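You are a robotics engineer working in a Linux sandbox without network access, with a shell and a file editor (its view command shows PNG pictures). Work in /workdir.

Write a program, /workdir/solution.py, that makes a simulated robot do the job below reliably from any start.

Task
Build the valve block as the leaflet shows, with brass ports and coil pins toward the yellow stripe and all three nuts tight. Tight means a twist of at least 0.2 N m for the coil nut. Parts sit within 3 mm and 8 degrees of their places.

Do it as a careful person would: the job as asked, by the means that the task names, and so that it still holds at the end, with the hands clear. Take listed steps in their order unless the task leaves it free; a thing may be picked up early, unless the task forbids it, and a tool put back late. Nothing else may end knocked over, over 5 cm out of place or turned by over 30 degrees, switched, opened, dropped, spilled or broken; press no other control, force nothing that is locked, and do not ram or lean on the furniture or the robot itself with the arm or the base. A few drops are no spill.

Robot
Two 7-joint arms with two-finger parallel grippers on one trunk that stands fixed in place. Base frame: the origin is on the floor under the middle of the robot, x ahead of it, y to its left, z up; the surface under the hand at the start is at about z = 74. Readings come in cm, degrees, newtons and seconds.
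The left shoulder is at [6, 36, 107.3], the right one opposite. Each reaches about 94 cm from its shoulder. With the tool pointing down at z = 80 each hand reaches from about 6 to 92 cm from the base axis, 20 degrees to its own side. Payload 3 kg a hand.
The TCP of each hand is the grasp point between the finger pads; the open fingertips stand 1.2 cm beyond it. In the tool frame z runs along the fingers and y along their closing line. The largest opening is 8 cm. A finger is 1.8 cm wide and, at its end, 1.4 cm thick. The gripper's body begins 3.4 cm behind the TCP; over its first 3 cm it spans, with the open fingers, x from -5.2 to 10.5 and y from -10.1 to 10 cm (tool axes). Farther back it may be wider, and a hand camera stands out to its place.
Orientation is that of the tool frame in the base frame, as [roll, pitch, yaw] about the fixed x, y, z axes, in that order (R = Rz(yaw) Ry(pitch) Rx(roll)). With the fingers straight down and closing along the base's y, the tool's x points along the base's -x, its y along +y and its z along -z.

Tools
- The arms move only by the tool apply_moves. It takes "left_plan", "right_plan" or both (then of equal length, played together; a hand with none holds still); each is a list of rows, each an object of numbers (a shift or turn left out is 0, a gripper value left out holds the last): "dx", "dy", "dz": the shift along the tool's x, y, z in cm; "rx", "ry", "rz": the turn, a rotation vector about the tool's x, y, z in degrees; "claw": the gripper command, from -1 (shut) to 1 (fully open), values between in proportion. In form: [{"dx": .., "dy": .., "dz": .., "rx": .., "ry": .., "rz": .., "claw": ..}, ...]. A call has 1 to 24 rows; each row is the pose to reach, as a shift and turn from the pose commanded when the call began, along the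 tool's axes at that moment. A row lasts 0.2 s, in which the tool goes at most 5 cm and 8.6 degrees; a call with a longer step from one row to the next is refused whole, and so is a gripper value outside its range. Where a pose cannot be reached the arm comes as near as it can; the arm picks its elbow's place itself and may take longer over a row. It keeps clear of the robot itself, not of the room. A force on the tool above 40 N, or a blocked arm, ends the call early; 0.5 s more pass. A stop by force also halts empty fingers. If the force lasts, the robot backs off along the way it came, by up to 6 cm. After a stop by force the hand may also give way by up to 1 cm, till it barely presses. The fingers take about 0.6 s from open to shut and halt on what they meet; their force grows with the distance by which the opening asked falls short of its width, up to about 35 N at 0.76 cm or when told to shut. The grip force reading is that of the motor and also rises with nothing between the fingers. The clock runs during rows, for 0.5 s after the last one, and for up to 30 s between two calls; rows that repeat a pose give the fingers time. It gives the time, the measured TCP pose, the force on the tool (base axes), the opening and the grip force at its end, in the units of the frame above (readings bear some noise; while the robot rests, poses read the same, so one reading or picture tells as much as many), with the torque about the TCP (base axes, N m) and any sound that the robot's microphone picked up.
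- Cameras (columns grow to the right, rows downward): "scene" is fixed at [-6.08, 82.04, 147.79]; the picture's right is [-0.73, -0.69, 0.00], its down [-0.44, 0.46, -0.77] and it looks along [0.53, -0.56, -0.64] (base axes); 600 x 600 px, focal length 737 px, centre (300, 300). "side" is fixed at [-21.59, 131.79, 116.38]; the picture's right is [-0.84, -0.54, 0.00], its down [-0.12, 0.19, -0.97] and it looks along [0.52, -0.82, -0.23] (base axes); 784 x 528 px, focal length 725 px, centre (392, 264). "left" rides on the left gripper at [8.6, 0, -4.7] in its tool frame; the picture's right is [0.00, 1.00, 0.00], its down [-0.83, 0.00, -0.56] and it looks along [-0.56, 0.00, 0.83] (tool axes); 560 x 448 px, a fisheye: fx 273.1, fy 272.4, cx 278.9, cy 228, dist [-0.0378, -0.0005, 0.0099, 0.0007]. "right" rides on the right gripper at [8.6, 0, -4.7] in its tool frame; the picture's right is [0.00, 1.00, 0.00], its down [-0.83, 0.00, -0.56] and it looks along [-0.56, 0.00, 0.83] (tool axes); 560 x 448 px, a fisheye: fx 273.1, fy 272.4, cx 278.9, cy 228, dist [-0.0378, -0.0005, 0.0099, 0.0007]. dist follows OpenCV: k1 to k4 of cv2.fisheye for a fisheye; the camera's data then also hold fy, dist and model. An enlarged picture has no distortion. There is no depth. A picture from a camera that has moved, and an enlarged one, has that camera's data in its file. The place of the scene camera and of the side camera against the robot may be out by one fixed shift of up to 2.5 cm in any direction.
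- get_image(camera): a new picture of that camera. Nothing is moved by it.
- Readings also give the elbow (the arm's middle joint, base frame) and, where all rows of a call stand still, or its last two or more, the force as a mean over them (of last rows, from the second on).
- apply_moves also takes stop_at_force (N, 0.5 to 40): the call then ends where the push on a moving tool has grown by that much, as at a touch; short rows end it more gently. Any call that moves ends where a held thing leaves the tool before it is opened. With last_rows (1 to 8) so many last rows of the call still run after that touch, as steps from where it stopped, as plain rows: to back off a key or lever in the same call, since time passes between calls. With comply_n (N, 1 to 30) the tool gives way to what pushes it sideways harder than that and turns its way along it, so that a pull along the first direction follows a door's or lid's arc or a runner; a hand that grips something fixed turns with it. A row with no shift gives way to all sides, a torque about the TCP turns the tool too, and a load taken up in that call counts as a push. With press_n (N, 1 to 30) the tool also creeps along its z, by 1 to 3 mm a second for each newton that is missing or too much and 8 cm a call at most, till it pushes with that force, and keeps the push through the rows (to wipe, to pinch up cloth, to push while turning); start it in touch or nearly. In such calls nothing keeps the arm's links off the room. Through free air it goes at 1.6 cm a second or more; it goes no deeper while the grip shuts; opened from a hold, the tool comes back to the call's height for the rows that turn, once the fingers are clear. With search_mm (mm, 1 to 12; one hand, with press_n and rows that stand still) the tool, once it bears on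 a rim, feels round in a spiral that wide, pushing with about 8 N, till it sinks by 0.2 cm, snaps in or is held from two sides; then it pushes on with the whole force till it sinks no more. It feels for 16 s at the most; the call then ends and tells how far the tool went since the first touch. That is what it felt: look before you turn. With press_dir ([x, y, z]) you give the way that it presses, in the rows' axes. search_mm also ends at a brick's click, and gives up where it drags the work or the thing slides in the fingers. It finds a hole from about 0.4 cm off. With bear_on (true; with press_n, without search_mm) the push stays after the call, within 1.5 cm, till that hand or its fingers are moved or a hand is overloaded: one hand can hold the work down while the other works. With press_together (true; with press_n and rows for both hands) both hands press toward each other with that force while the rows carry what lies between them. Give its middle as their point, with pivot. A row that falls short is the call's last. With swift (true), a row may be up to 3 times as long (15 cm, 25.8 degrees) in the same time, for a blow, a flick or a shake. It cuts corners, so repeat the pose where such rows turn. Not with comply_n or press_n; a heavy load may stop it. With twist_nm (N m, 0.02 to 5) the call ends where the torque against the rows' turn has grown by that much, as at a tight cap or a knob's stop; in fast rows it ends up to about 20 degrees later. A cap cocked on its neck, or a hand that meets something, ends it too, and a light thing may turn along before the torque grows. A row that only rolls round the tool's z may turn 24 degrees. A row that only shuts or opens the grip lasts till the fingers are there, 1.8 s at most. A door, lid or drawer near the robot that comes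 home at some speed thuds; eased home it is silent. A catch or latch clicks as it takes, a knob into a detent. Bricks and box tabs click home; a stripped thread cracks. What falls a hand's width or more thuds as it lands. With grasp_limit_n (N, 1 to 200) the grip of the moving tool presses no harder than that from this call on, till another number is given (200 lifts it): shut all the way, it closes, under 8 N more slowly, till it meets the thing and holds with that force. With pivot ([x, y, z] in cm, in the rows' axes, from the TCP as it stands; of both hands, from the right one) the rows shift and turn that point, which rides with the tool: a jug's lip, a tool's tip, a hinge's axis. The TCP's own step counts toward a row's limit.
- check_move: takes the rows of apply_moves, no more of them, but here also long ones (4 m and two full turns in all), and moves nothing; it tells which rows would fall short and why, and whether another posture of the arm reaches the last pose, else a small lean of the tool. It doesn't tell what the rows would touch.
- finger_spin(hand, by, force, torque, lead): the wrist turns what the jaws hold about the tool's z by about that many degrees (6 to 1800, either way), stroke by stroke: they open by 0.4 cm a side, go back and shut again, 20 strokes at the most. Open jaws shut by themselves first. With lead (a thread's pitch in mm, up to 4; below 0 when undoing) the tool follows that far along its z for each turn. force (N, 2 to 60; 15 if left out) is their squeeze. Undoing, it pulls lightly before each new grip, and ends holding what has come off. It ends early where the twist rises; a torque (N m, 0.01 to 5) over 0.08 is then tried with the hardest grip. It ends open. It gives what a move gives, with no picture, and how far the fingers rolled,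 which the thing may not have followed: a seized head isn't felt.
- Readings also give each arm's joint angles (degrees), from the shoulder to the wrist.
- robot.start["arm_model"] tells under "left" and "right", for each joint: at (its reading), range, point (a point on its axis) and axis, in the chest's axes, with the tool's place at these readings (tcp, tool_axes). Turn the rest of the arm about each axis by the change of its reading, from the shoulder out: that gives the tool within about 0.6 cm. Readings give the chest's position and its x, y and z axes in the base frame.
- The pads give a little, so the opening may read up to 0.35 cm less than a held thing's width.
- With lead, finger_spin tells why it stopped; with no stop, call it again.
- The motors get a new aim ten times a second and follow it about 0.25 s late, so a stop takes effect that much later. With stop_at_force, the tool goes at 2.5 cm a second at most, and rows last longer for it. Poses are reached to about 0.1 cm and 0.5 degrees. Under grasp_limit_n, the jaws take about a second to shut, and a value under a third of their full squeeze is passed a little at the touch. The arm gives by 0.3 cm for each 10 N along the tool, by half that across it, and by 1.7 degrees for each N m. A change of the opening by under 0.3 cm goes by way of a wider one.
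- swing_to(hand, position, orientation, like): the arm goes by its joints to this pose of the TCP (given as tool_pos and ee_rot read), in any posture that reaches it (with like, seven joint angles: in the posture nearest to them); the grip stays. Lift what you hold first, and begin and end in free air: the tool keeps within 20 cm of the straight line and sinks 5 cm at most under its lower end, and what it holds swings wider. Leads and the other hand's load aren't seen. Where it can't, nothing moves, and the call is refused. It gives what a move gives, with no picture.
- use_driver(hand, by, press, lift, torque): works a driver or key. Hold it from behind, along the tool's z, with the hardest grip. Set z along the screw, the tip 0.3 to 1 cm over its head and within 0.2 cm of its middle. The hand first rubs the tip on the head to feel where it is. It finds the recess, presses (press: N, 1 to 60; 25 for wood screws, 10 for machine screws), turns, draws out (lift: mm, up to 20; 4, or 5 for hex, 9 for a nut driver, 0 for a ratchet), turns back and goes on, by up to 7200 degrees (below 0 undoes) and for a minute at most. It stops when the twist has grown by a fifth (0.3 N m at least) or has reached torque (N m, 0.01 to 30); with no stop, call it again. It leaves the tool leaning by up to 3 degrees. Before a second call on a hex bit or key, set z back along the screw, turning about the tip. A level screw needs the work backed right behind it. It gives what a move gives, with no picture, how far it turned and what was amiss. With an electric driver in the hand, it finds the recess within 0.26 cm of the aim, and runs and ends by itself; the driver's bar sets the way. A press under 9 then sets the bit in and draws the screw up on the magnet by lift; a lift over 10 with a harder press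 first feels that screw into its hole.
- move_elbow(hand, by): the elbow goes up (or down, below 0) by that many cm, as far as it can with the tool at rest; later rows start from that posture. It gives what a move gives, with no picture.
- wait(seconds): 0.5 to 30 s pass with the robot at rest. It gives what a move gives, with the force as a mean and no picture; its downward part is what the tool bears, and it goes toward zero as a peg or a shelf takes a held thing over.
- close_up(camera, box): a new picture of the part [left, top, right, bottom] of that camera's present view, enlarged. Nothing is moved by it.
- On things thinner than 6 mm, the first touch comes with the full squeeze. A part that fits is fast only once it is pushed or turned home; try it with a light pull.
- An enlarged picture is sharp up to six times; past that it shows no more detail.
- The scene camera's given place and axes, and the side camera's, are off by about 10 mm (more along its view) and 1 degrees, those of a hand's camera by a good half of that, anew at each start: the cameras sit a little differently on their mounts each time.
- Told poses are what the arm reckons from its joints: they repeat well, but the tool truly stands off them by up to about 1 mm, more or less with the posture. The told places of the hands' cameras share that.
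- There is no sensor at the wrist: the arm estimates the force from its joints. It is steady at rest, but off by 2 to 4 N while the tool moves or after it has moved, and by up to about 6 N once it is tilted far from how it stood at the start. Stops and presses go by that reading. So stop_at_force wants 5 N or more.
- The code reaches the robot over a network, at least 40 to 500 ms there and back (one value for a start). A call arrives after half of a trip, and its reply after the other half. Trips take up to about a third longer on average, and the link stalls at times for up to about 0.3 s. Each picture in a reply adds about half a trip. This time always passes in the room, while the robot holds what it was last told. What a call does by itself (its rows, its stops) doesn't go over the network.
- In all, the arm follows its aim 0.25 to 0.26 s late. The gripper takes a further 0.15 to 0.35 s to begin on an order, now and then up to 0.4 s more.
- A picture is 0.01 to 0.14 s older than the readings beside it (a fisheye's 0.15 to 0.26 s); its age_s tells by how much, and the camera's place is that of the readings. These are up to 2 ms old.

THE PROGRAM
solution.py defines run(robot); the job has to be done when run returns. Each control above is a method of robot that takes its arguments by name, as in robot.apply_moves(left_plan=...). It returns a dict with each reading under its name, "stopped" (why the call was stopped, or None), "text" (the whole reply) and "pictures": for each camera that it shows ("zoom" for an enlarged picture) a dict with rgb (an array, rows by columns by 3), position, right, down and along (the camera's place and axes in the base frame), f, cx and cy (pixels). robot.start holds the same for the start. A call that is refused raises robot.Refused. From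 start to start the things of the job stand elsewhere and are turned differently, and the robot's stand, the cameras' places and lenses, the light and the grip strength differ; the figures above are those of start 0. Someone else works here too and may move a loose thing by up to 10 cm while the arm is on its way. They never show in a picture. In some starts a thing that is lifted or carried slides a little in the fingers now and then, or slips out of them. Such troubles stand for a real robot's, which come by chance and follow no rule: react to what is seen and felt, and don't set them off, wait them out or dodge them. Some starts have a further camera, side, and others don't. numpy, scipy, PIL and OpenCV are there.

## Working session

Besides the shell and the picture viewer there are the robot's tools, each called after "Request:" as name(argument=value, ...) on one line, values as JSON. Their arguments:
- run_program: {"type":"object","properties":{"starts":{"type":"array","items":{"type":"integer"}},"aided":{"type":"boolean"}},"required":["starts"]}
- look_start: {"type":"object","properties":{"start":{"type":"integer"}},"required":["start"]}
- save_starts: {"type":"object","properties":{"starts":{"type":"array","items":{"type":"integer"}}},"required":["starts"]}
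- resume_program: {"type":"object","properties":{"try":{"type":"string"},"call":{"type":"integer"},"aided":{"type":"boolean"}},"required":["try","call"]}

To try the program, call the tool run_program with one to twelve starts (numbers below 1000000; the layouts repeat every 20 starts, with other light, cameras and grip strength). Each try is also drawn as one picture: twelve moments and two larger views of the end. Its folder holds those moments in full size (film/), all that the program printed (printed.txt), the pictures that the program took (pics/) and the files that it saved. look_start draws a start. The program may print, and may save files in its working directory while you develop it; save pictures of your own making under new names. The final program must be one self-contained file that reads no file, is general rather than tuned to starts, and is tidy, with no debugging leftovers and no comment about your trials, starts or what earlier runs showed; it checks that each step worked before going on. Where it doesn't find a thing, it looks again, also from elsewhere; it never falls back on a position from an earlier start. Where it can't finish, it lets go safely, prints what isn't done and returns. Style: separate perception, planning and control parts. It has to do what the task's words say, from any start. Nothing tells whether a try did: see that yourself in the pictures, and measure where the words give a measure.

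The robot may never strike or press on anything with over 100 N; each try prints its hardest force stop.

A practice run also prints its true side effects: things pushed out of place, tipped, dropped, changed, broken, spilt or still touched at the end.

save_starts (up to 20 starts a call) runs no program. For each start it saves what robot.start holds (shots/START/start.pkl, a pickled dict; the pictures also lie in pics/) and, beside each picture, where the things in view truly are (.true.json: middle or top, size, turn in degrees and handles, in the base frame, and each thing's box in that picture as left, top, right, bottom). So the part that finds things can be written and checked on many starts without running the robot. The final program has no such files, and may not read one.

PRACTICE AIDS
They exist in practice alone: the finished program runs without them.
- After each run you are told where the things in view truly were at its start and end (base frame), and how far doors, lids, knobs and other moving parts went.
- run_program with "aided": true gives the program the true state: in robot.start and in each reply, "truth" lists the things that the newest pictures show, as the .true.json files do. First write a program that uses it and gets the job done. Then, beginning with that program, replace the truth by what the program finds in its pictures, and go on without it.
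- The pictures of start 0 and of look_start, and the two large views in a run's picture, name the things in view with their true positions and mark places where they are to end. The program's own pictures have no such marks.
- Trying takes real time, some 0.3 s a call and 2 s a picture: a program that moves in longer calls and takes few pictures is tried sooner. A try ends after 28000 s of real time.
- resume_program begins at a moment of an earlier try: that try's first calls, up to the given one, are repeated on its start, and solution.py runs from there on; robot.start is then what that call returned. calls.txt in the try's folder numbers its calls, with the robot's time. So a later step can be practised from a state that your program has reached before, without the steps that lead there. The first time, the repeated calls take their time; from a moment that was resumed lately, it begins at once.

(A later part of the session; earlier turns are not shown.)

View /workdir/view/sc0.png

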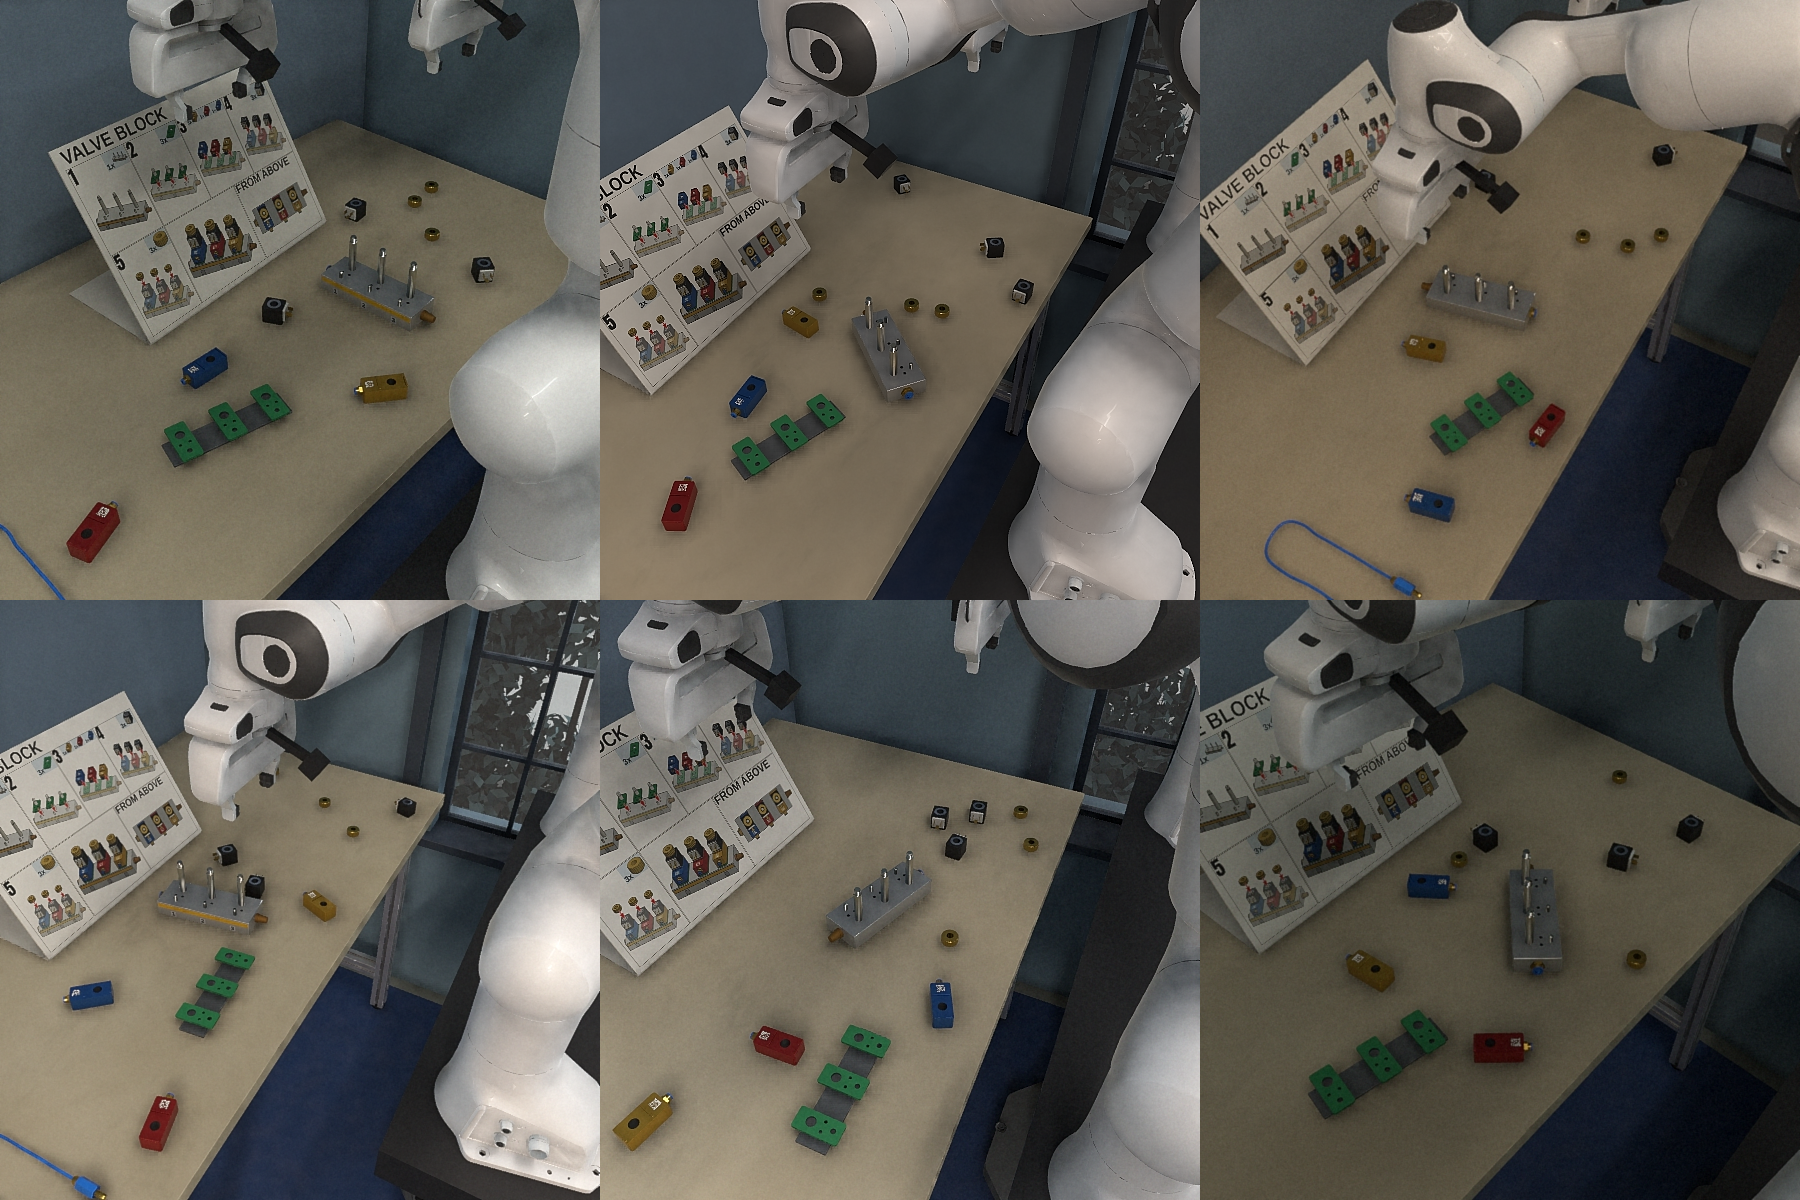

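View /workdir/view/sc6.png

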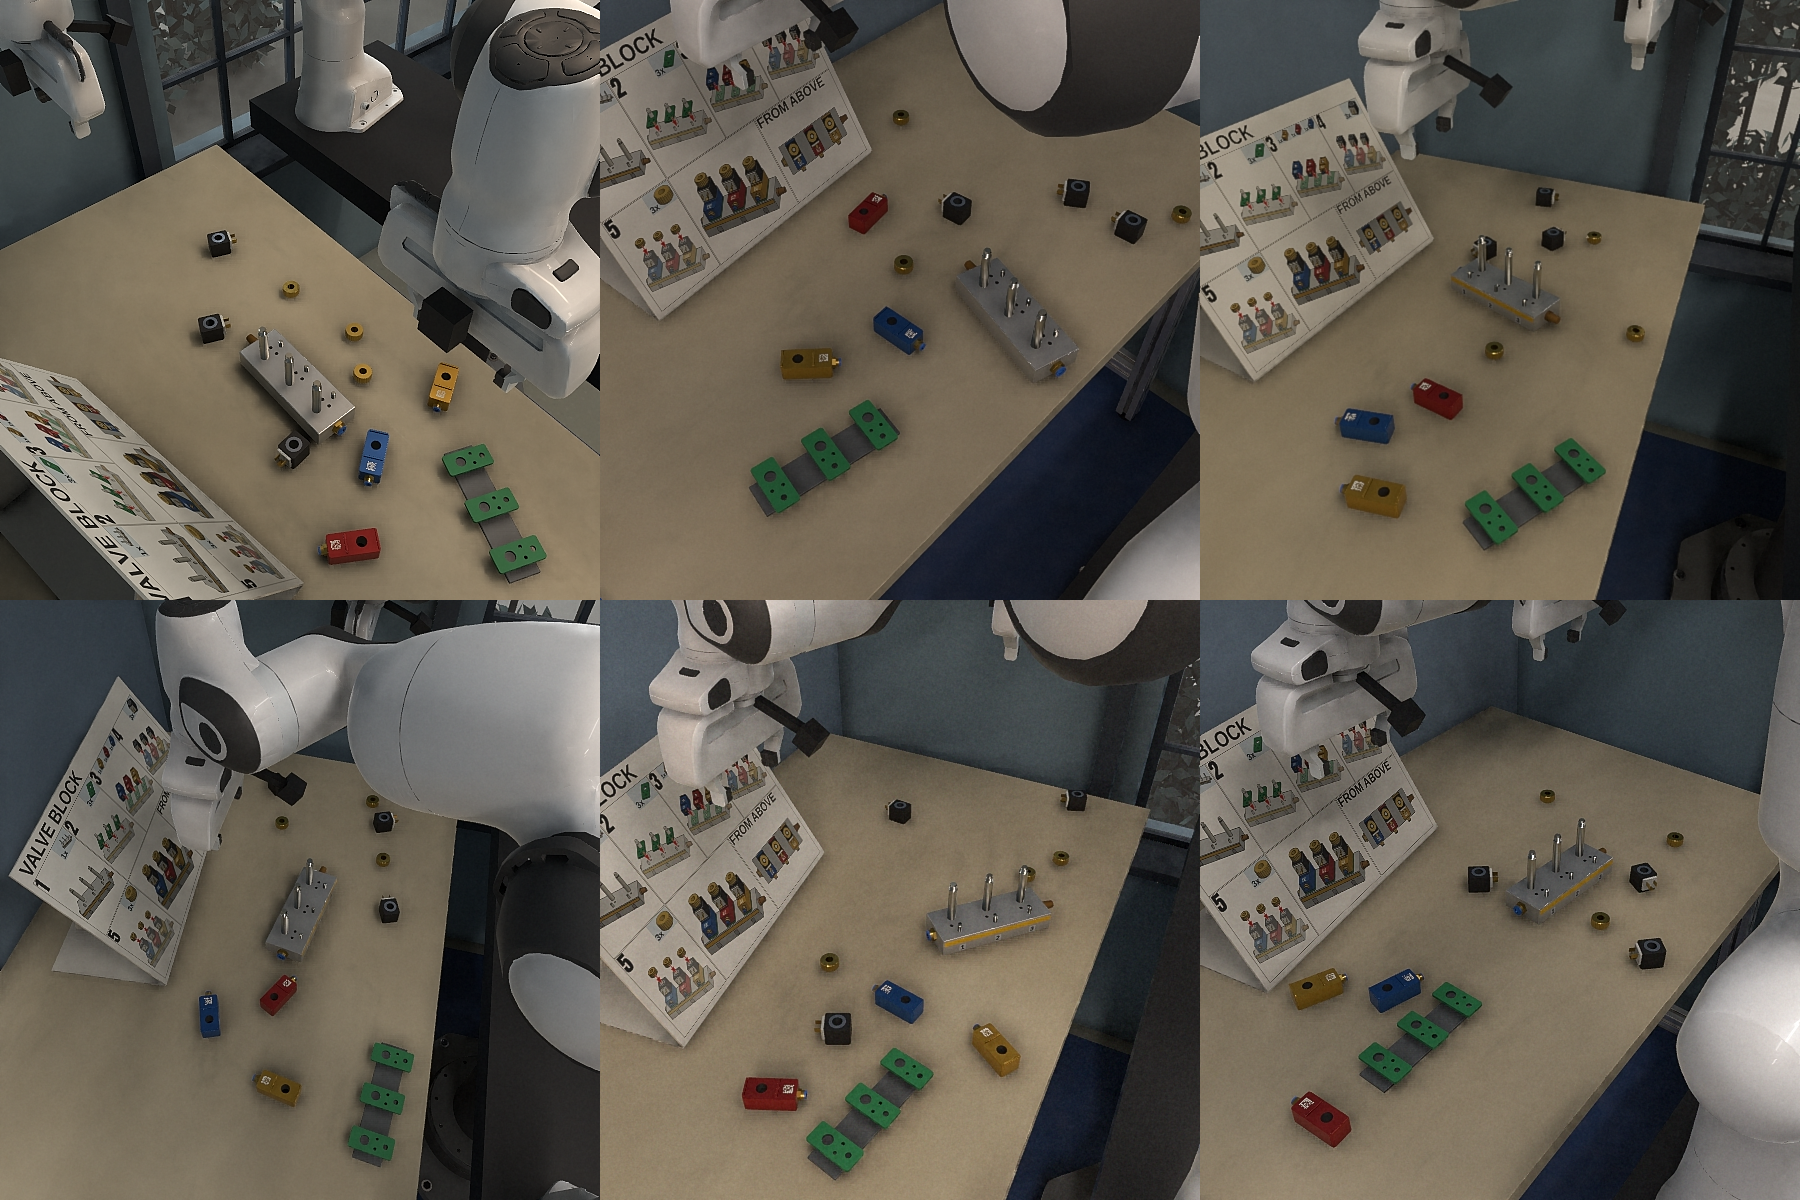

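View /workdir/view/sc12.png

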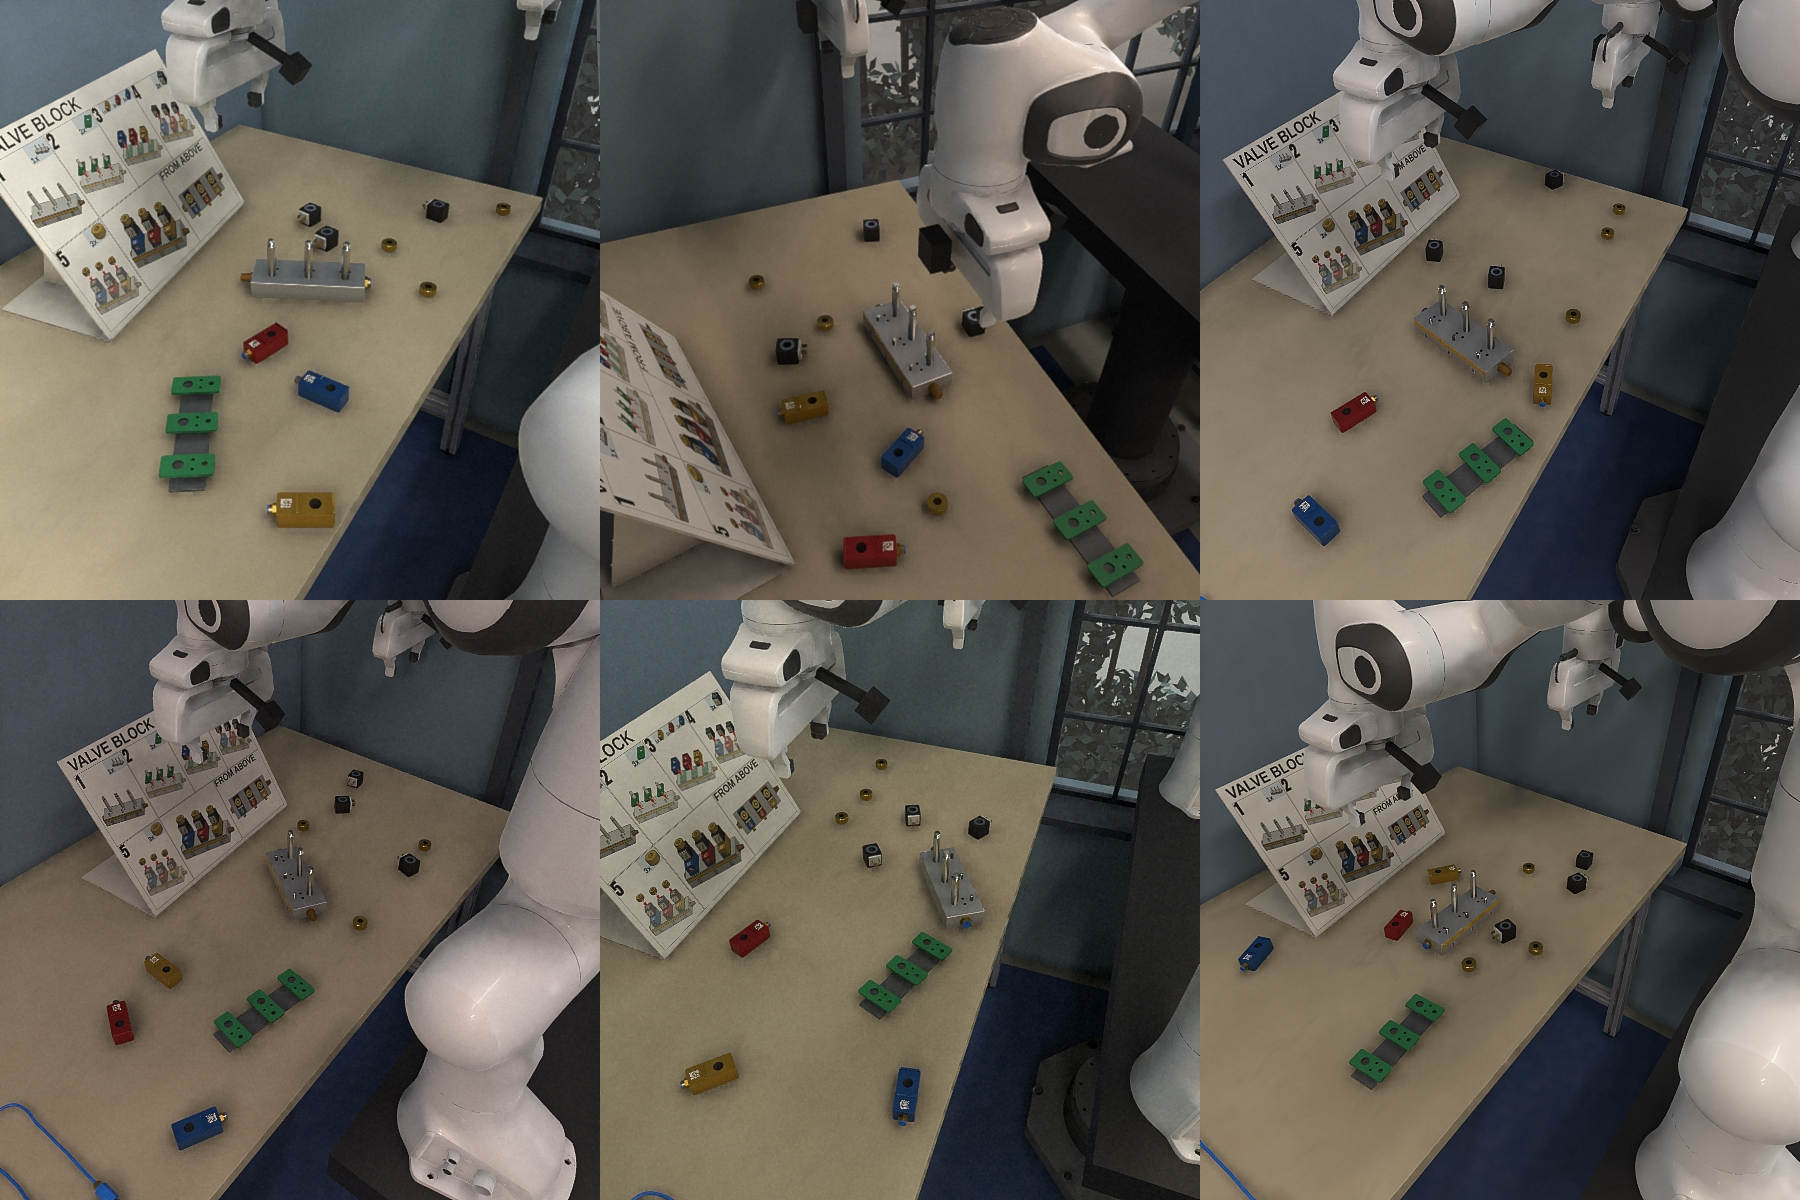

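```bash
cd /workdir; cat > dev/base.py <<'E'
import numpy as np, pickle, time, os
from scipy.spatial.transform import Rotation as Rot
from PIL import Image
class Bot:
    def __init__(s, robot):
        s.r=robot; s.last=robot.start; s.n=0; s.log=[]
        s.cmd={h:s.pose(h) for h in('left','right')}
    def pose(s,h):
        return np.array(s.last[h+'_tool_pos'],float), Rot.from_euler('xyz',s.last[h+'_ee_rot'],degrees=True).as_matrix()
    def go(s,h,p,R=None,claw=None,step=4.5,**kw):
        while True:
            p0,R0=s.cmd[h]
            if R is None: R=R0
            d=R0.T@(np.array(p,float)-p0); rv=Rot.from_matrix(R0.T@R).as_rotvec(degrees=True)
            n=max(1,int(np.ceil(max(np.linalg.norm(d)/step,np.linalg.norm(rv)/8))))
            m=min(n,24); rows=[]
            for i in range(1,m+1):
                r=dict(zip(('dx','dy','dz','rx','ry','rz'),map(float,np.r_[d,rv]*i/n)))
                if claw is not None: r['claw']=claw
                rows.append(r)
            s.last=s.r.apply_moves(**{h+'_plan':rows},**kw)
            s.cmd[h]=(p0+R0@d*m/n, R0@Rot.from_rotvec(rv*m/n,degrees=True).as_matrix())
            if s.last['stopped']:
                s.cmd[h]=s.pose(h); print('stopped',s.last['stopped']); return s.last
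            if m==n: return s.last
    def save(s,name,rep,key):
        pic=rep['pictures'][key]
        Image.fromarray(pic['rgb']).save(name+'.png')
        pickle.dump(dict(pic=pic,read={k:v for k,v in s.last.items() if k not in('pictures',)},truth=rep.get('truth')),open(name+'.pkl','wb'))
        return pic
def down(yaw,tilt=0):
    return Rot.from_euler('z',yaw,degrees=True).as_matrix()@np.diag([-1.,1,-1])@Rot.from_euler('y',tilt,degrees=True).as_matrix()
E
cat dev/base.py > solution.py; cat >> solution.py <<'E'
def run(robot):
    print(os.getcwd(), os.listdir('.'), os.path.exists('/workdir/dev'), [a for a in dir(robot) if not a.startswith('_')])
    b=Bot(robot)
    print(robot.start.get('truth'))
    t=time.time()
    r=b.go('left',[56,18,100],down(0,-25))
    print(time.time()-t, r['text'], list(r), list(r['pictures']))
    t=time.time()
    r=robot.get_image(camera='left'); print(time.time()-t, r['text'], list(r)); b.save('a0',r,'left')
    t=time.time()
    r=robot.close_up(camera='left',box=[140,100,420,324]); print(time.time()-t,r['text'], list(r)); p=b.save('a1',r,'zoom'); print({k:(v.shape if k=='rgb' else v) for k,v in p.items()})
    r=robot.close_up(camera='left',box=[60,40,300,280]); p=b.save('a2',r,'zoom'); print({k:(v.shape if k=='rgb' else v) for k,v in p.items()})
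    r=robot.close_up(camera='left',box=[260,40,500,280]); p=b.save('a3',r,'zoom')
    r=b.go('left',[46.7,12,100],down(0,0))
    r=b.go('left',[46.7,12,90],down(-86,0))
    r=robot.get_image(camera='left'); b.save('b0',r,'left')
    r=robot.close_up(camera='left',box=[130,90,430,330]); p=b.save('b1',r,'zoom'); print({k:(v.shape if k=='rgb' else v) for k,v in p.items()})
    r=robot.close_up(camera='left',box=[220,170,340,290]); p=b.save('b2',r,'zoom'); print({k:(v.shape if k=='rgb' else v) for k,v in p.items()})
    r=robot.close_up(camera='left',box=[250,200,310,230]); p=b.save('b3',r,'zoom'); print({k:(v.shape if k=='rgb' else v) for k,v in p.items()})
    r=robot.close_up(camera='scene',box=[40,60,330,350]); p=b.save('c0',r,'zoom'); print({k:(v.shape if k=='rgb' else v) for k,v in p.items()})
    r=robot.check_move(left_plan=[{'rz':90},{'rz':180},{'rz':180,'dx':-60}]); print(r)
E
```

```text
(no output)
```

Request:
run_program(starts=[0], aided=true)

```text
start 0: the program ran to its end; ended at 15 s after 13 calls; force stops 0; side effects: none; picture: runs/002_start0/film.png
truly, at the start (base frame, cm): valve manifold middle [46.7, 7.9, 78.5], turned -176.0 degrees; seal plate middle [45.9, 47.8, 75.6], turned -105.0 degrees; valve body middle [54.1, 37.5, 75.2], turned 178.0 degrees; solenoid coil middle [55.1, 21.7, 75.4], turned -62.0 degrees; seal plate middle [44.3, 41.8, 75.6], turned -105.0 degrees; valve body middle [43.5, 62.4, 75.2], turned 20.0 degrees; solenoid coil middle [65.1, -7.8, 75.4], turned -173.0 degrees; seal plate middle [42.7, 35.8, 75.6], turned -105.0 degrees; valve body middle [33.9, 23.6, 75.2], turned 142.0 degrees; solenoid coil middle [37.9, -7.9, 75.4], turned -131.0 degrees; coil nut middle [50.7, -11.9,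 74.7], turned -179.0 degrees; coil nut middle [60.3, -25.1, 74.7], turned -169.0 degrees; coil nut middle [59.5, -18.7, 74.7], turned -62.0 degrees; leaflet middle [75.5, 18.6, 87.3], turned -86.0 degrees; seal rest middle [44.3, 41.8, 74.7], turned -105.0 degrees
truly, at the end (base frame, cm): valve manifold middle [46.7, 7.9, 78.5], turned -176.0 degrees; seal plate middle [45.9, 47.8, 75.6], turned -105.0 degrees; valve body middle [54.1, 37.5, 75.2], turned 178.0 degrees; solenoid coil middle [55.1, 21.7, 75.4], turned -62.0 degrees; seal plate middle [44.3, 41.8, 75.6], turned -105.0 degrees; valve body middle [43.5, 62.4, 75.2], turned 20.0 degrees; solenoid coil middle [65.1, -7.8, 75.4], turned -173.0 degrees; seal plate middle [42.7, 35.8, 75.6], turned -105.0 degrees; valve body middle [33.9, 23.6, 75.2], turned 142.0 degrees; solenoid coil middle [37.9, -7.9, 75.4], turned -131.0 degrees; coil nut middle [50.7, -11.9, 74.7], turned -179.0 degrees; coil nut middle [60.3, -25.1, 74.7], turned -169.0 degrees; coil nut middle [59.5, -18.7, 74.7], turned -62.0 degrees; leaflet middle [75.5, 18.6, 87.3], turned -86.0 degrees; seal rest middle [44.3, 41.8, 74.7], turned -105.0 degrees
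long': array([ 0.5292, -0.5609, -0.6367]), 'f': 1524.5, 'cx': 537.9, 'cy': 496.6, 'age_s': 0.118, 'rgb': (600, 600, 3)}
{'stopped': None, 'text': 'left hand would fall short: row 3 (row 3: the arm would meet the other arm; short by 40.0 cm and 0.0 degrees; no clear posture reaches the last pose from here)', 'left hand would fall short': 'row 3 (row 3: the arm would meet the other arm; short by 40.0 cm and 0.0 degrees; no clear posture reaches the last pose from here)', 'truth': [{'name': 'valve manifold', 'centre': [46.7, 7.9, 78.5], 'size': [19.8, 6.4, 9.0], 'yaw': -176.0, 'tilt': 0, 'foot_top_z': [74.0, 83.0]}, {'name': 'seal plate', 'centre': [45.9, 47.8, 75.6], 'size': [2.8, 6.0, 0.4], 'yaw': -105.0, 'tilt': 0, 'foot_top_z': [75.4, 75.8]}, {'name': 'valve body', 'centre': [54.1, 37.5, 75.2], 'size': [2.8, 6.8, 2.4], 'yaw': 178.0, 'tilt': 0, 'foot_top_z': [74.0, 76.4]}, {'name': 'solenoid coil', 'centre': [55.1, 21.7, 75.4], 'size': [2.8, 4.4, 2.8], 'yaw': -62.0, 'tilt': 0, 'foot_top_z': [74.0, 76.8]}, {'name': 'seal plate', 'centre': [44.3, 41.8, 75.6], 'size': [2.8, 6.0, 0.4], 'yaw': -105.0, 'tilt': 0, 'foot_top_z': [75.4, 75.8]}, {'name': 'valve body', 'centre': [43.5, 62.4, 75.2], 'size': [2.8, 6.8, 2.4], 'yaw': 20.0, 'tilt': 0, 'foot_top_z': [74.0, 76.4]}, {'name': 'solenoid coil', 'centre': [65.1, -7.8, 75.4], 'size': [2.8, 4.4, 2.8], 'yaw': -173.0, 'tilt': 0, 'foot_top_z': [74.0, 76.8]}, {'name': 'seal plate', 'centre': [42.7, 35.8, 75.6], 'size': [2.8, 6.0, 0.4], 'yaw': -105.0, 'tilt': 0, 'foot_top_z': [75.4, 75.8]}, {'name': 'valve body', 'centre': [33.9, 23.6, 75.2], 'size': [2.8, 6.8, 2.4], 'yaw': 142.0, 'tilt': 0, 'foot_top_z': [74.0, 76.4]}, {'name': 'solenoid coil', 'centre': [37.9, -7.9, 75.4], 'size': [2.8, 4.4, 2.8], 'yaw': -131.0, 'tilt': 0, 'foot_top_z':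 [74.0, 76.8]}, {'name': 'coil nut', 'centre': [50.7, -11.9, 74.7], 'size': [2.6, 2.6, 1.5], 'yaw': -179.0, 'tilt': 0, 'foot_top_z': [74.0, 75.5]}, {'name': 'coil nut', 'centre': [60.3, -25.1, 74.7], 'size': [2.6, 2.6, 1.5], 'yaw': -169.0, 'tilt': 0, 'foot_top_z': [74.0, 75.5]}, {'name': 'coil nut', 'centre': [59.5, -18.7, 74.7], 'size': [2.6, 2.6, 1.5], 'yaw': -62.0, 'tilt': 0, 'foot_top_z': [74.0, 75.5]}, {'name': 'leaflet', 'centre': [75.5, 18.6, 87.3], 'size': [42.0, 19.3, 26.5], 'yaw': -86.0, 'tilt': 0, 'foot_top_z': [74.0, 100.5]}, {'name': 'seal rest', 'centre': [44.3, 41.8, 74.7], 'size': [17.0, 4.0, 1.4], 'yaw': -105.0, 'tilt': 0, 'foot_top_z': [74.0, 75.4]}], 'pictures': {}}
```

```bash
cd /workdir; ls -R runs/002_start0 | head -60; cut -c1-900 runs/002_start0/printed.txt | grep -v "^\[{'name" | head -70; cat runs/002_start0/calls.txt | cut -c1-200
```

```text
runs/002_start0:
a0.pkl
a0.png
a1.pkl
a1.png
a2.pkl
a2.png
a3.pkl
a3.png
b0.pkl
b0.png
b1.pkl
b1.png
b2.pkl
b2.png
b3.pkl
b3.png
c0.pkl
c0.png
calls.txt
film
film.png
pics
printed.txt
solution.py

runs/002_start0/film:
00_0s.png
01_0s.png
02_7s.png
03_7s.png
04_7s.png
05_7s.png
06_12s.png
07_12s.png
08_12s.png
09_12s.png
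10_15s.png
11_15s.png

runs/002_start0/pics:
000_left.json
000_left.png
000_right.json
000_right.png
000_scene.json
000_scene.png
000_side.json
000_side.png
002_left.json
002_left.png
003_zoom.json
003_zoom.png
004_zoom.json
004_zoom.png
005_zoom.json
005_zoom.png
009_left.json
009_left.png
010_zoom.json
/workdir/runs/002_start0 ['.link', 'solution.py', 'printed.txt', 'pics'] True ['Refused', 'start']
1.2814326286315918 clock: 1.8
left_tool_pos: [56.0, 17.91, 100.01]
left_ee_rot: [179.9, 25.0, 180.0]
left_ft_force: [-2.2, -0.5, -0.1]
left_wrist_torque: [0.11, -0.11, 0.1]
left_width: 8.01
left_finger_force: 0.1
left_joint angles: [9.4, -4.4, 9.9, 143.2, -23.4, 18.9, 40.2]
left_elbow: [11.41, 33.71, 139.41]
right_tool_pos: [54.65, -17.56, 103.84]
right_ee_rot: [180.0, 0.0, -179.9]
right_ft_force: [0.1, 0.3, -1.2]
right_wrist_torque: [-0.22, -0.1, 0.03]
right_width: 8.01
right_finger_force: 0.0
right_joint angles: [16.2, -2.6, 4.5, 126.7, 0.2, 55.9, 20.5]
right_elbow: [12.31, -33.49, 139.21]
left joints allow a turn about the tool's z of: [250.0, -80.0]
chest position: [-0.0, 0.0, 107.29]
chest axes: [[1.0, 0.0, -0.0001], [0.0, 1.0, 0.0001], [0.0001, -0.0001, 1.0]] ['stopped', 'text', 'clock', 'left_tool_pos', 'left_ee_rot', 'left_ft_force', 'left_wrist_torque', 'left_width', 'left_finger_force', 'left_joint angles', 'left_elbow', 'right_tool_pos', 'right_ee_rot', 'right_ft_force', 'right_wrist_torque', 'right_width', 'right_finger_force', 'right_joint angles', 'right_elbow', "left joints allow a turn about the tool's z of", 'chest position', 'chest axes', 'truth', 'pictures'] []
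1.543382167816162 taken ['stopped', 'text', 'taken', 'truth', 'pictures']
1.340045690536499 1.62 times; it has an f, cx and cy of its own ['stopped', 'text', '1.62 times; it has an f, cx and cy of its own', 'truth', 'pictures']
{'position': array([ 46.23,  17.94, 100.72]), 'right': array([-0.0015,  1.    ,  0.0012]), 'down': array([ 5.145e-01, -2.000e-04,  8.575e-01]), 'along': array([ 0.8575,  0.0019, -0.5145]), 'f': 443.6, 'cx': 277.0, 'cy': 316.3, 'age_s': 0.2, 'rgb': (560, 560, 3)}
{'position': array([ 46.23,  17.94, 100.73]), 'right': array([-0.0015,  1.    ,  0.0012]), 'down': array([ 5.145e-01, -2.000e-04,  8.576e-01]), 'along': array([ 0.8576,  0.0019, -0.5145]), 'f': 363.6, 'cx': 525.3, 'cy': 458.7, 'age_s': 0.198, 'rgb': (560, 560, 3)}
{'position': array([46.12, 20.56, 94.79]), 'right': array([ 0.9976,  0.0689, -0.0021]), 'down': array([ 0.0582, -0.8247,  0.5627]), 'along': array([ 0.037 , -0.5614, -0.8267]), 'f': 398.7, 'cx': 277.1, 'cy': 319.0, 'age_s': 0.198, 'rgb': (560, 560, 3)}
{'position': array([46.12, 20.56, 94.78]), 'right': array([ 0.9976,  0.0689, -0.0021]), 'down': array([ 0.0582, -0.8247,  0.5627]), 'along': array([ 0.0369, -0.5614, -0.8267]), 'f': 1223.6, 'cx': 274.5, 'cy': 270.0, 'age_s': 0.225, 'rgb': (560, 560, 3)}
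{'position': array([46.12, 20.56, 94.78]), 'right': array([ 0.9976,  0.0689, -0.0021]), 'down': array([ 0.0582, -0.8247,  0.5627]), 'along': array([ 0.0369, -0.5614, -0.8267]), 'f': 2089.1, 'cx': 271.2, 'cy': 380.6, 'age_s': 0.195, 'rgb': (560, 560, 3)}
{'position': array([ -6.08,  82.04, 147.79]), 'right': array([-0.7273, -0.6863,  0.    ]), 'down': array([-0.4369,  0.4631, -0.7711]), 'along': array([ 0.5292, -0.5609, -0.6367]), 'f': 1524.5, 'cx': 537.9, 'cy': 496.6, 'age_s': 0.118, 'rgb': (600, 600, 3)}
{'stopped': None, 'text': 'left hand would fall short: row 3 (row 3: the arm would meet the other arm; short by 40.0 cm and 0.0 degrees; no clear posture reaches the last pose from here)', 'left hand would fall short': 'row 3 (row 3: the arm would meet the other arm; short by 40.0 cm and 0.0 degrees; no clear posture reaches the last pose from here)', 'truth': [{'name': 'valve manifold', 'centre': [46.7, 7.9, 78.5], 'size': [19.8, 6.4, 9.0], 'yaw': -176.0, 'tilt': 0, 'foot_top_z': [74.0, 83.0]}, {'name': 'seal plate', 'centre': [45.9, 47.8, 75.6], 'size': [2.8, 6.0, 0.4], 'yaw': -105.0, 'tilt': 0, 'foot_top_z': [75.4, 75.8]}, {'name': 'valve body', 'centre': [54.1, 37.5, 75.2], 'size': [2.8, 6.8, 2.4], 'yaw': 178.0, 'tilt': 0, 'foot_top_z': [74.0, 76.4]}, {'name': 'solenoid coil', 'centre': [55.1, 21.7, 75.4], 'size': [2.8, 4.4, 2.8], 'yaw': -62.0, 'tilt': 0, 'foot_top_z': [74.0, 76.8]},
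1 1.8 s apply_moves
2 2.2 s get_image
3 2.9 s close_up
4 3.7 s close_up
5 4.5 s close_up
6 6.6 s apply_moves
7 9.7 s apply_moves
8 10.1 s get_image
9 11.0 s close_up
10 11.9 s close_up
11 12.8 s close_up
12 13.6 s close_up
13 14.3 s check_move
```

```bash
cd /workdir; cat > dev/mont.py <<'E'
import sys
from PIL import Image
def mont(out,files,cols=3,rot=False,scale=1):
    ims=[Image.open(f).convert('RGB') if isinstance(f,str) else (f if isinstance(f,Image.Image) else Image.fromarray(f)) for f in files]
    if rot: ims=[i.rotate(180) for i in ims]
    if scale!=1: ims=[i.resize((int(i.width*scale),int(i.height*scale)),Image.LANCZOS) for i in ims]
    w=max(i.width for i in ims);h=max(i.height for i in ims); cols=min(cols,len(ims))
    W=Image.new('RGB',(w*cols,h*((len(ims)+cols-1)//cols)))
    for k,i in enumerate(ims): W.paste(i,(k%cols*w,k//cols*h))
    W.save(out)
if __name__=='__main__':
    a=sys.argv[1:]; rot='-r' in a; a=[x for x in a if x!='-r']
    sc=[float(x[2:]) for x in a if x.startswith('-s')]; a=[x for x in a if not x.startswith('-s')]
    mont(a[0],a[2:],int(a[1]),rot,sc[0] if sc else 1)
E
cd runs/002_start0; python3 ../../dev/mont.py -r -s1.5 ../../view/a.png 2 a3.png a2.png;  python3 ../../dev/mont.py -r ../../view/b.png 3 b0.png b1.png b2.png
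```

```text
(no output)
```

View /workdir/view/a.png

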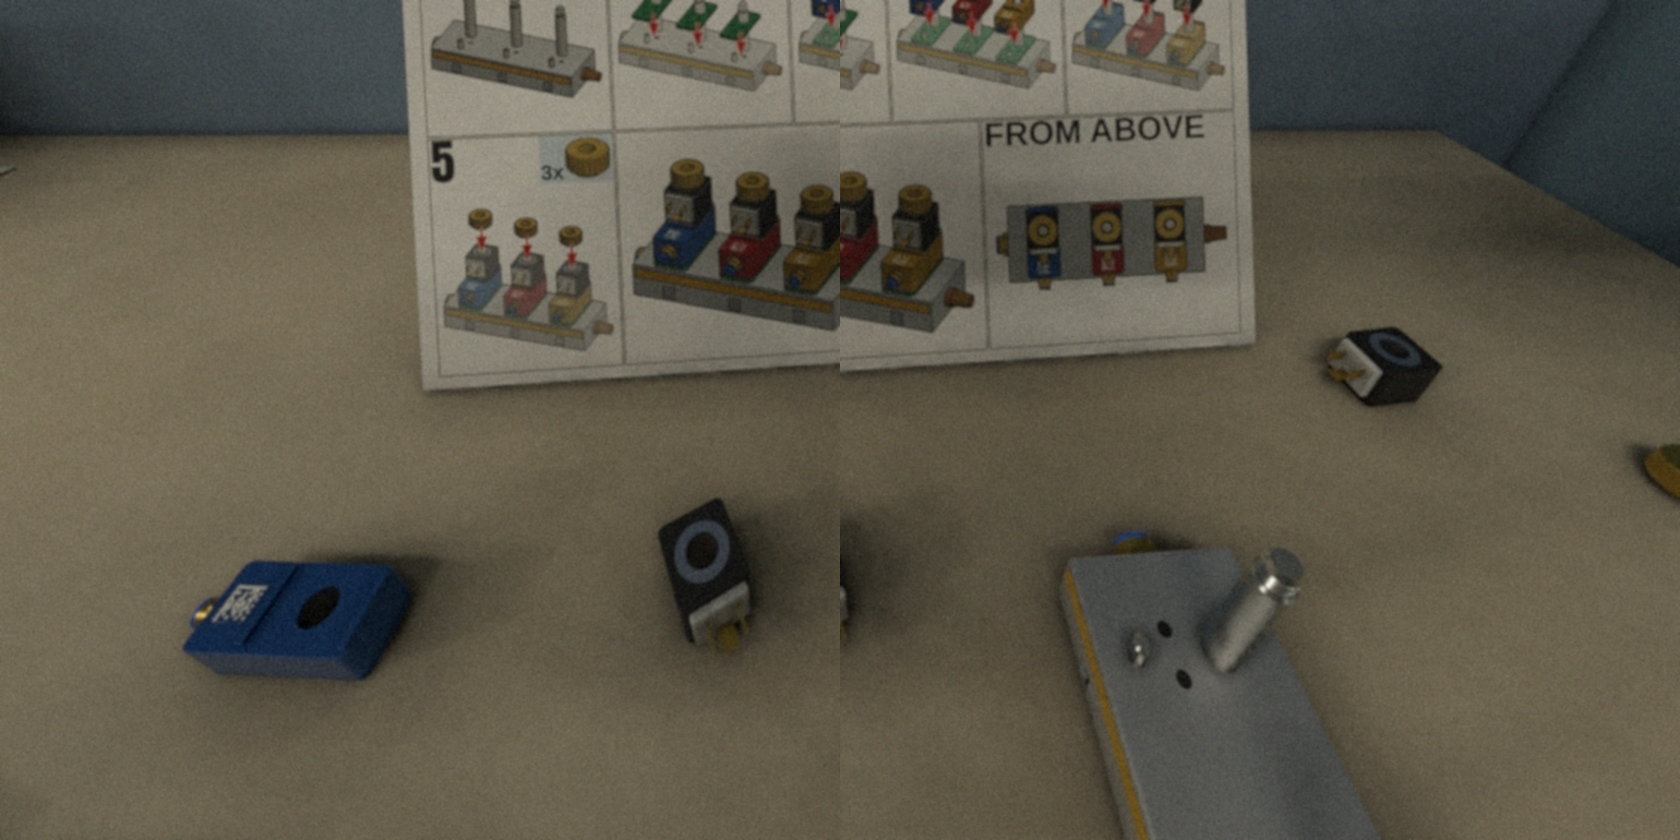

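View /workdir/view/b.png

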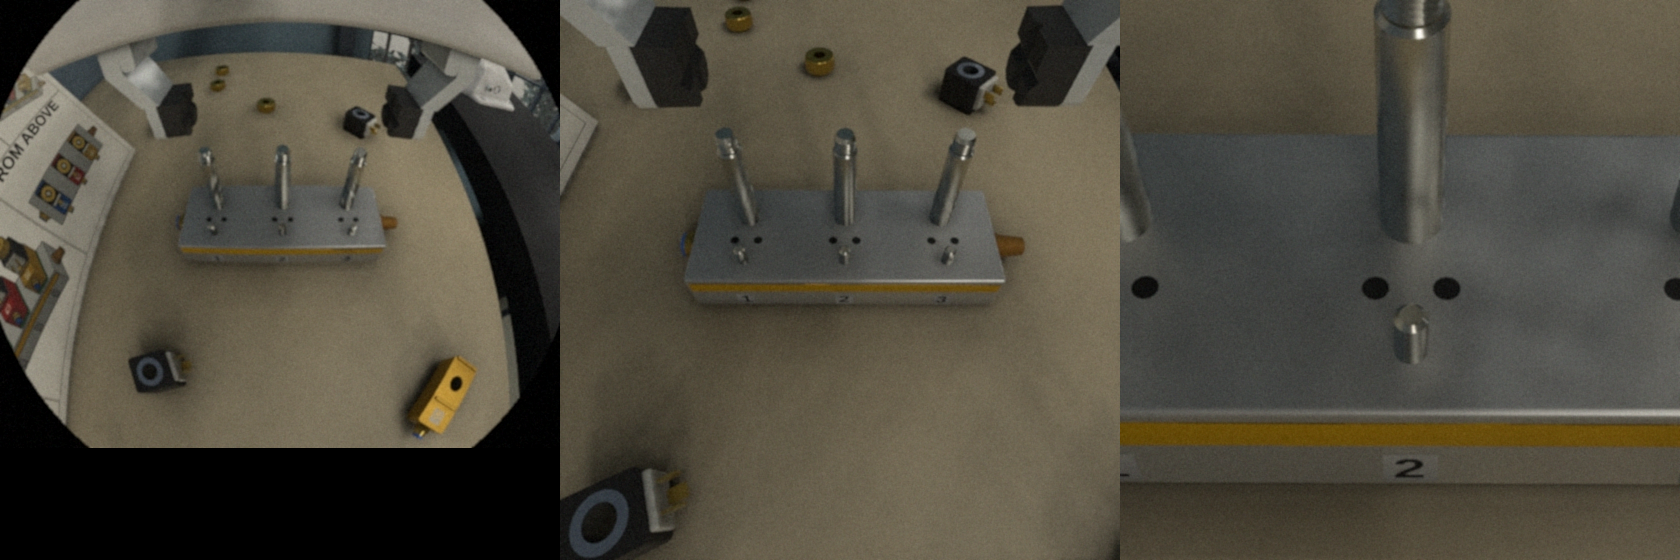

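```bash
cd /workdir; cat >> dev/base.py <<'E'
def cam_in_tool(start,h):
    p=np.array(start[h+'_tool_pos']);R=Rot.from_euler('xyz',start[h+'_ee_rot'],degrees=True).as_matrix();c=start['pictures'][h]
    return R.T@(c['position']-p), R.T@np.c_[c['right'],c['down'],c['along']]
def fish(c,X):
    X=np.atleast_2d(X); r=np.hypot(X[:,0],X[:,1])+1e-12; t=np.arctan2(r,X[:,2]); k=c['dist']
    td=t*(1+k[0]*t**2+k[1]*t**4+k[2]*t**6+k[3]*t**8)
    return np.c_[c['cx']+c['f']*td*X[:,0]/r, c['cy']+c['fy']*td*X[:,1]/r]
def zoom_at(b,h,name,P,rad):
    p,R=b.pose(h); ct,cR=cam_in_tool(b.r.start,h); C=p+R@ct; RC=R@cR
    X=RC.T@(np.array(P)-C); c=b.r.start['pictures'][h]; u=fish(c,X)[0]; r=c['f']*np.arctan(rad/np.linalg.norm(X))
    box=[int(max(0,u[0]-r)),int(max(0,u[1]-r)),int(min(560,u[0]+r)),int(min(448,u[1]+r))]
    rep=b.r.close_up(camera=h,box=box); rep['pictures']['zoom']['box']=box
    return b.save(name,rep,'zoom')
def view_pose(b,h,P,yaw,tilt,dist):
    ct,cR=cam_in_tool(b.r.start,h); R=down(yaw,tilt)
    return np.array(P)-dist*(R@cR[:,2])-R@ct, R
E
cat dev/base.py > solution.py; cat >> solution.py <<'E'
def run(robot):
    b=Bot(robot)
    b.go('right',[45,-35,104])
    b.go('left',[50,20,108])
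    M=[46.7,7.9,77]
    def V(h,name,P,yaw,tilt,dist,rad):
        p,R=view_pose(b,h,P,yaw,tilt,dist); b.go(h,p,R); b.last=robot.wait(seconds=0.5); zoom_at(b,h,name,P,rad)
        print(name,np.round(p,2),b.last[h+'_tool_pos'],b.last[h+'_joint angles'],b.last[h+'_ft_force'])
    for i,(y,t,d) in enumerate([(0,0,28),(0,30,22),(60,0,26),(100,20,22),(0,15,32),(-60,0,26),(-86,30,20),(-86,-10,26)]):
        V('left',f'm{i}',M,y,t,d,9)
    V('left','post0',[46.7,7,80],-86,-30,22,4.5)
    V('left','post1',[46.7,7,82],-86,-30,17,2)
    b.go('left',[45,30,98],down(0,0))
    for nm,P,y in [('plate',[44.3,41.8,75.8],-15),('body',[33.9,23.6,75.5],52),('coil',[55.1,21.7,75.6],28)]:
        V('left',nm+'0',P,y,34,16,4)
        V('left',nm+'1',P,y,0,15,4)
        V('left',nm+'2',P,y-90,0,17,4)
        p,R=b.cmd['left']; b.go('left',p+[0,0,10])
    b.go('left',[42,12,100],down(0,0))
    V('right','nut0',[50.7,-11.9,75],0,34,14,2.2)
    V('right','nut1',[59.5,-18.7,75],0,-20,15,2.2)
    V('right','coil3',[37.9,-7.9,75.4],49,-10,15,3)
    b.go('right',[42,-22,100],down(0,0))
    V('right','hand0',[42,12,105],90,-50,36,13)
    r=robot.close_up(camera='side',box=[280,20,480,220]); b.save('hand_side',r,'zoom')
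    b.go('left',[42,12,100],down(90,0))
    V('right','hand1',[42,12,105],90,-50,36,13)
    b.go('left',[42,12,100],down(90,0),claw=-0.3)
    V('right','hand2',[42,12,101],90,-50,25,4)
    b.go('left',[42,12,100],down(20,0),claw=1)
    V('right','hand3',[42,12,101],90,-50,30,4)
E
```

```text
(no output)
```

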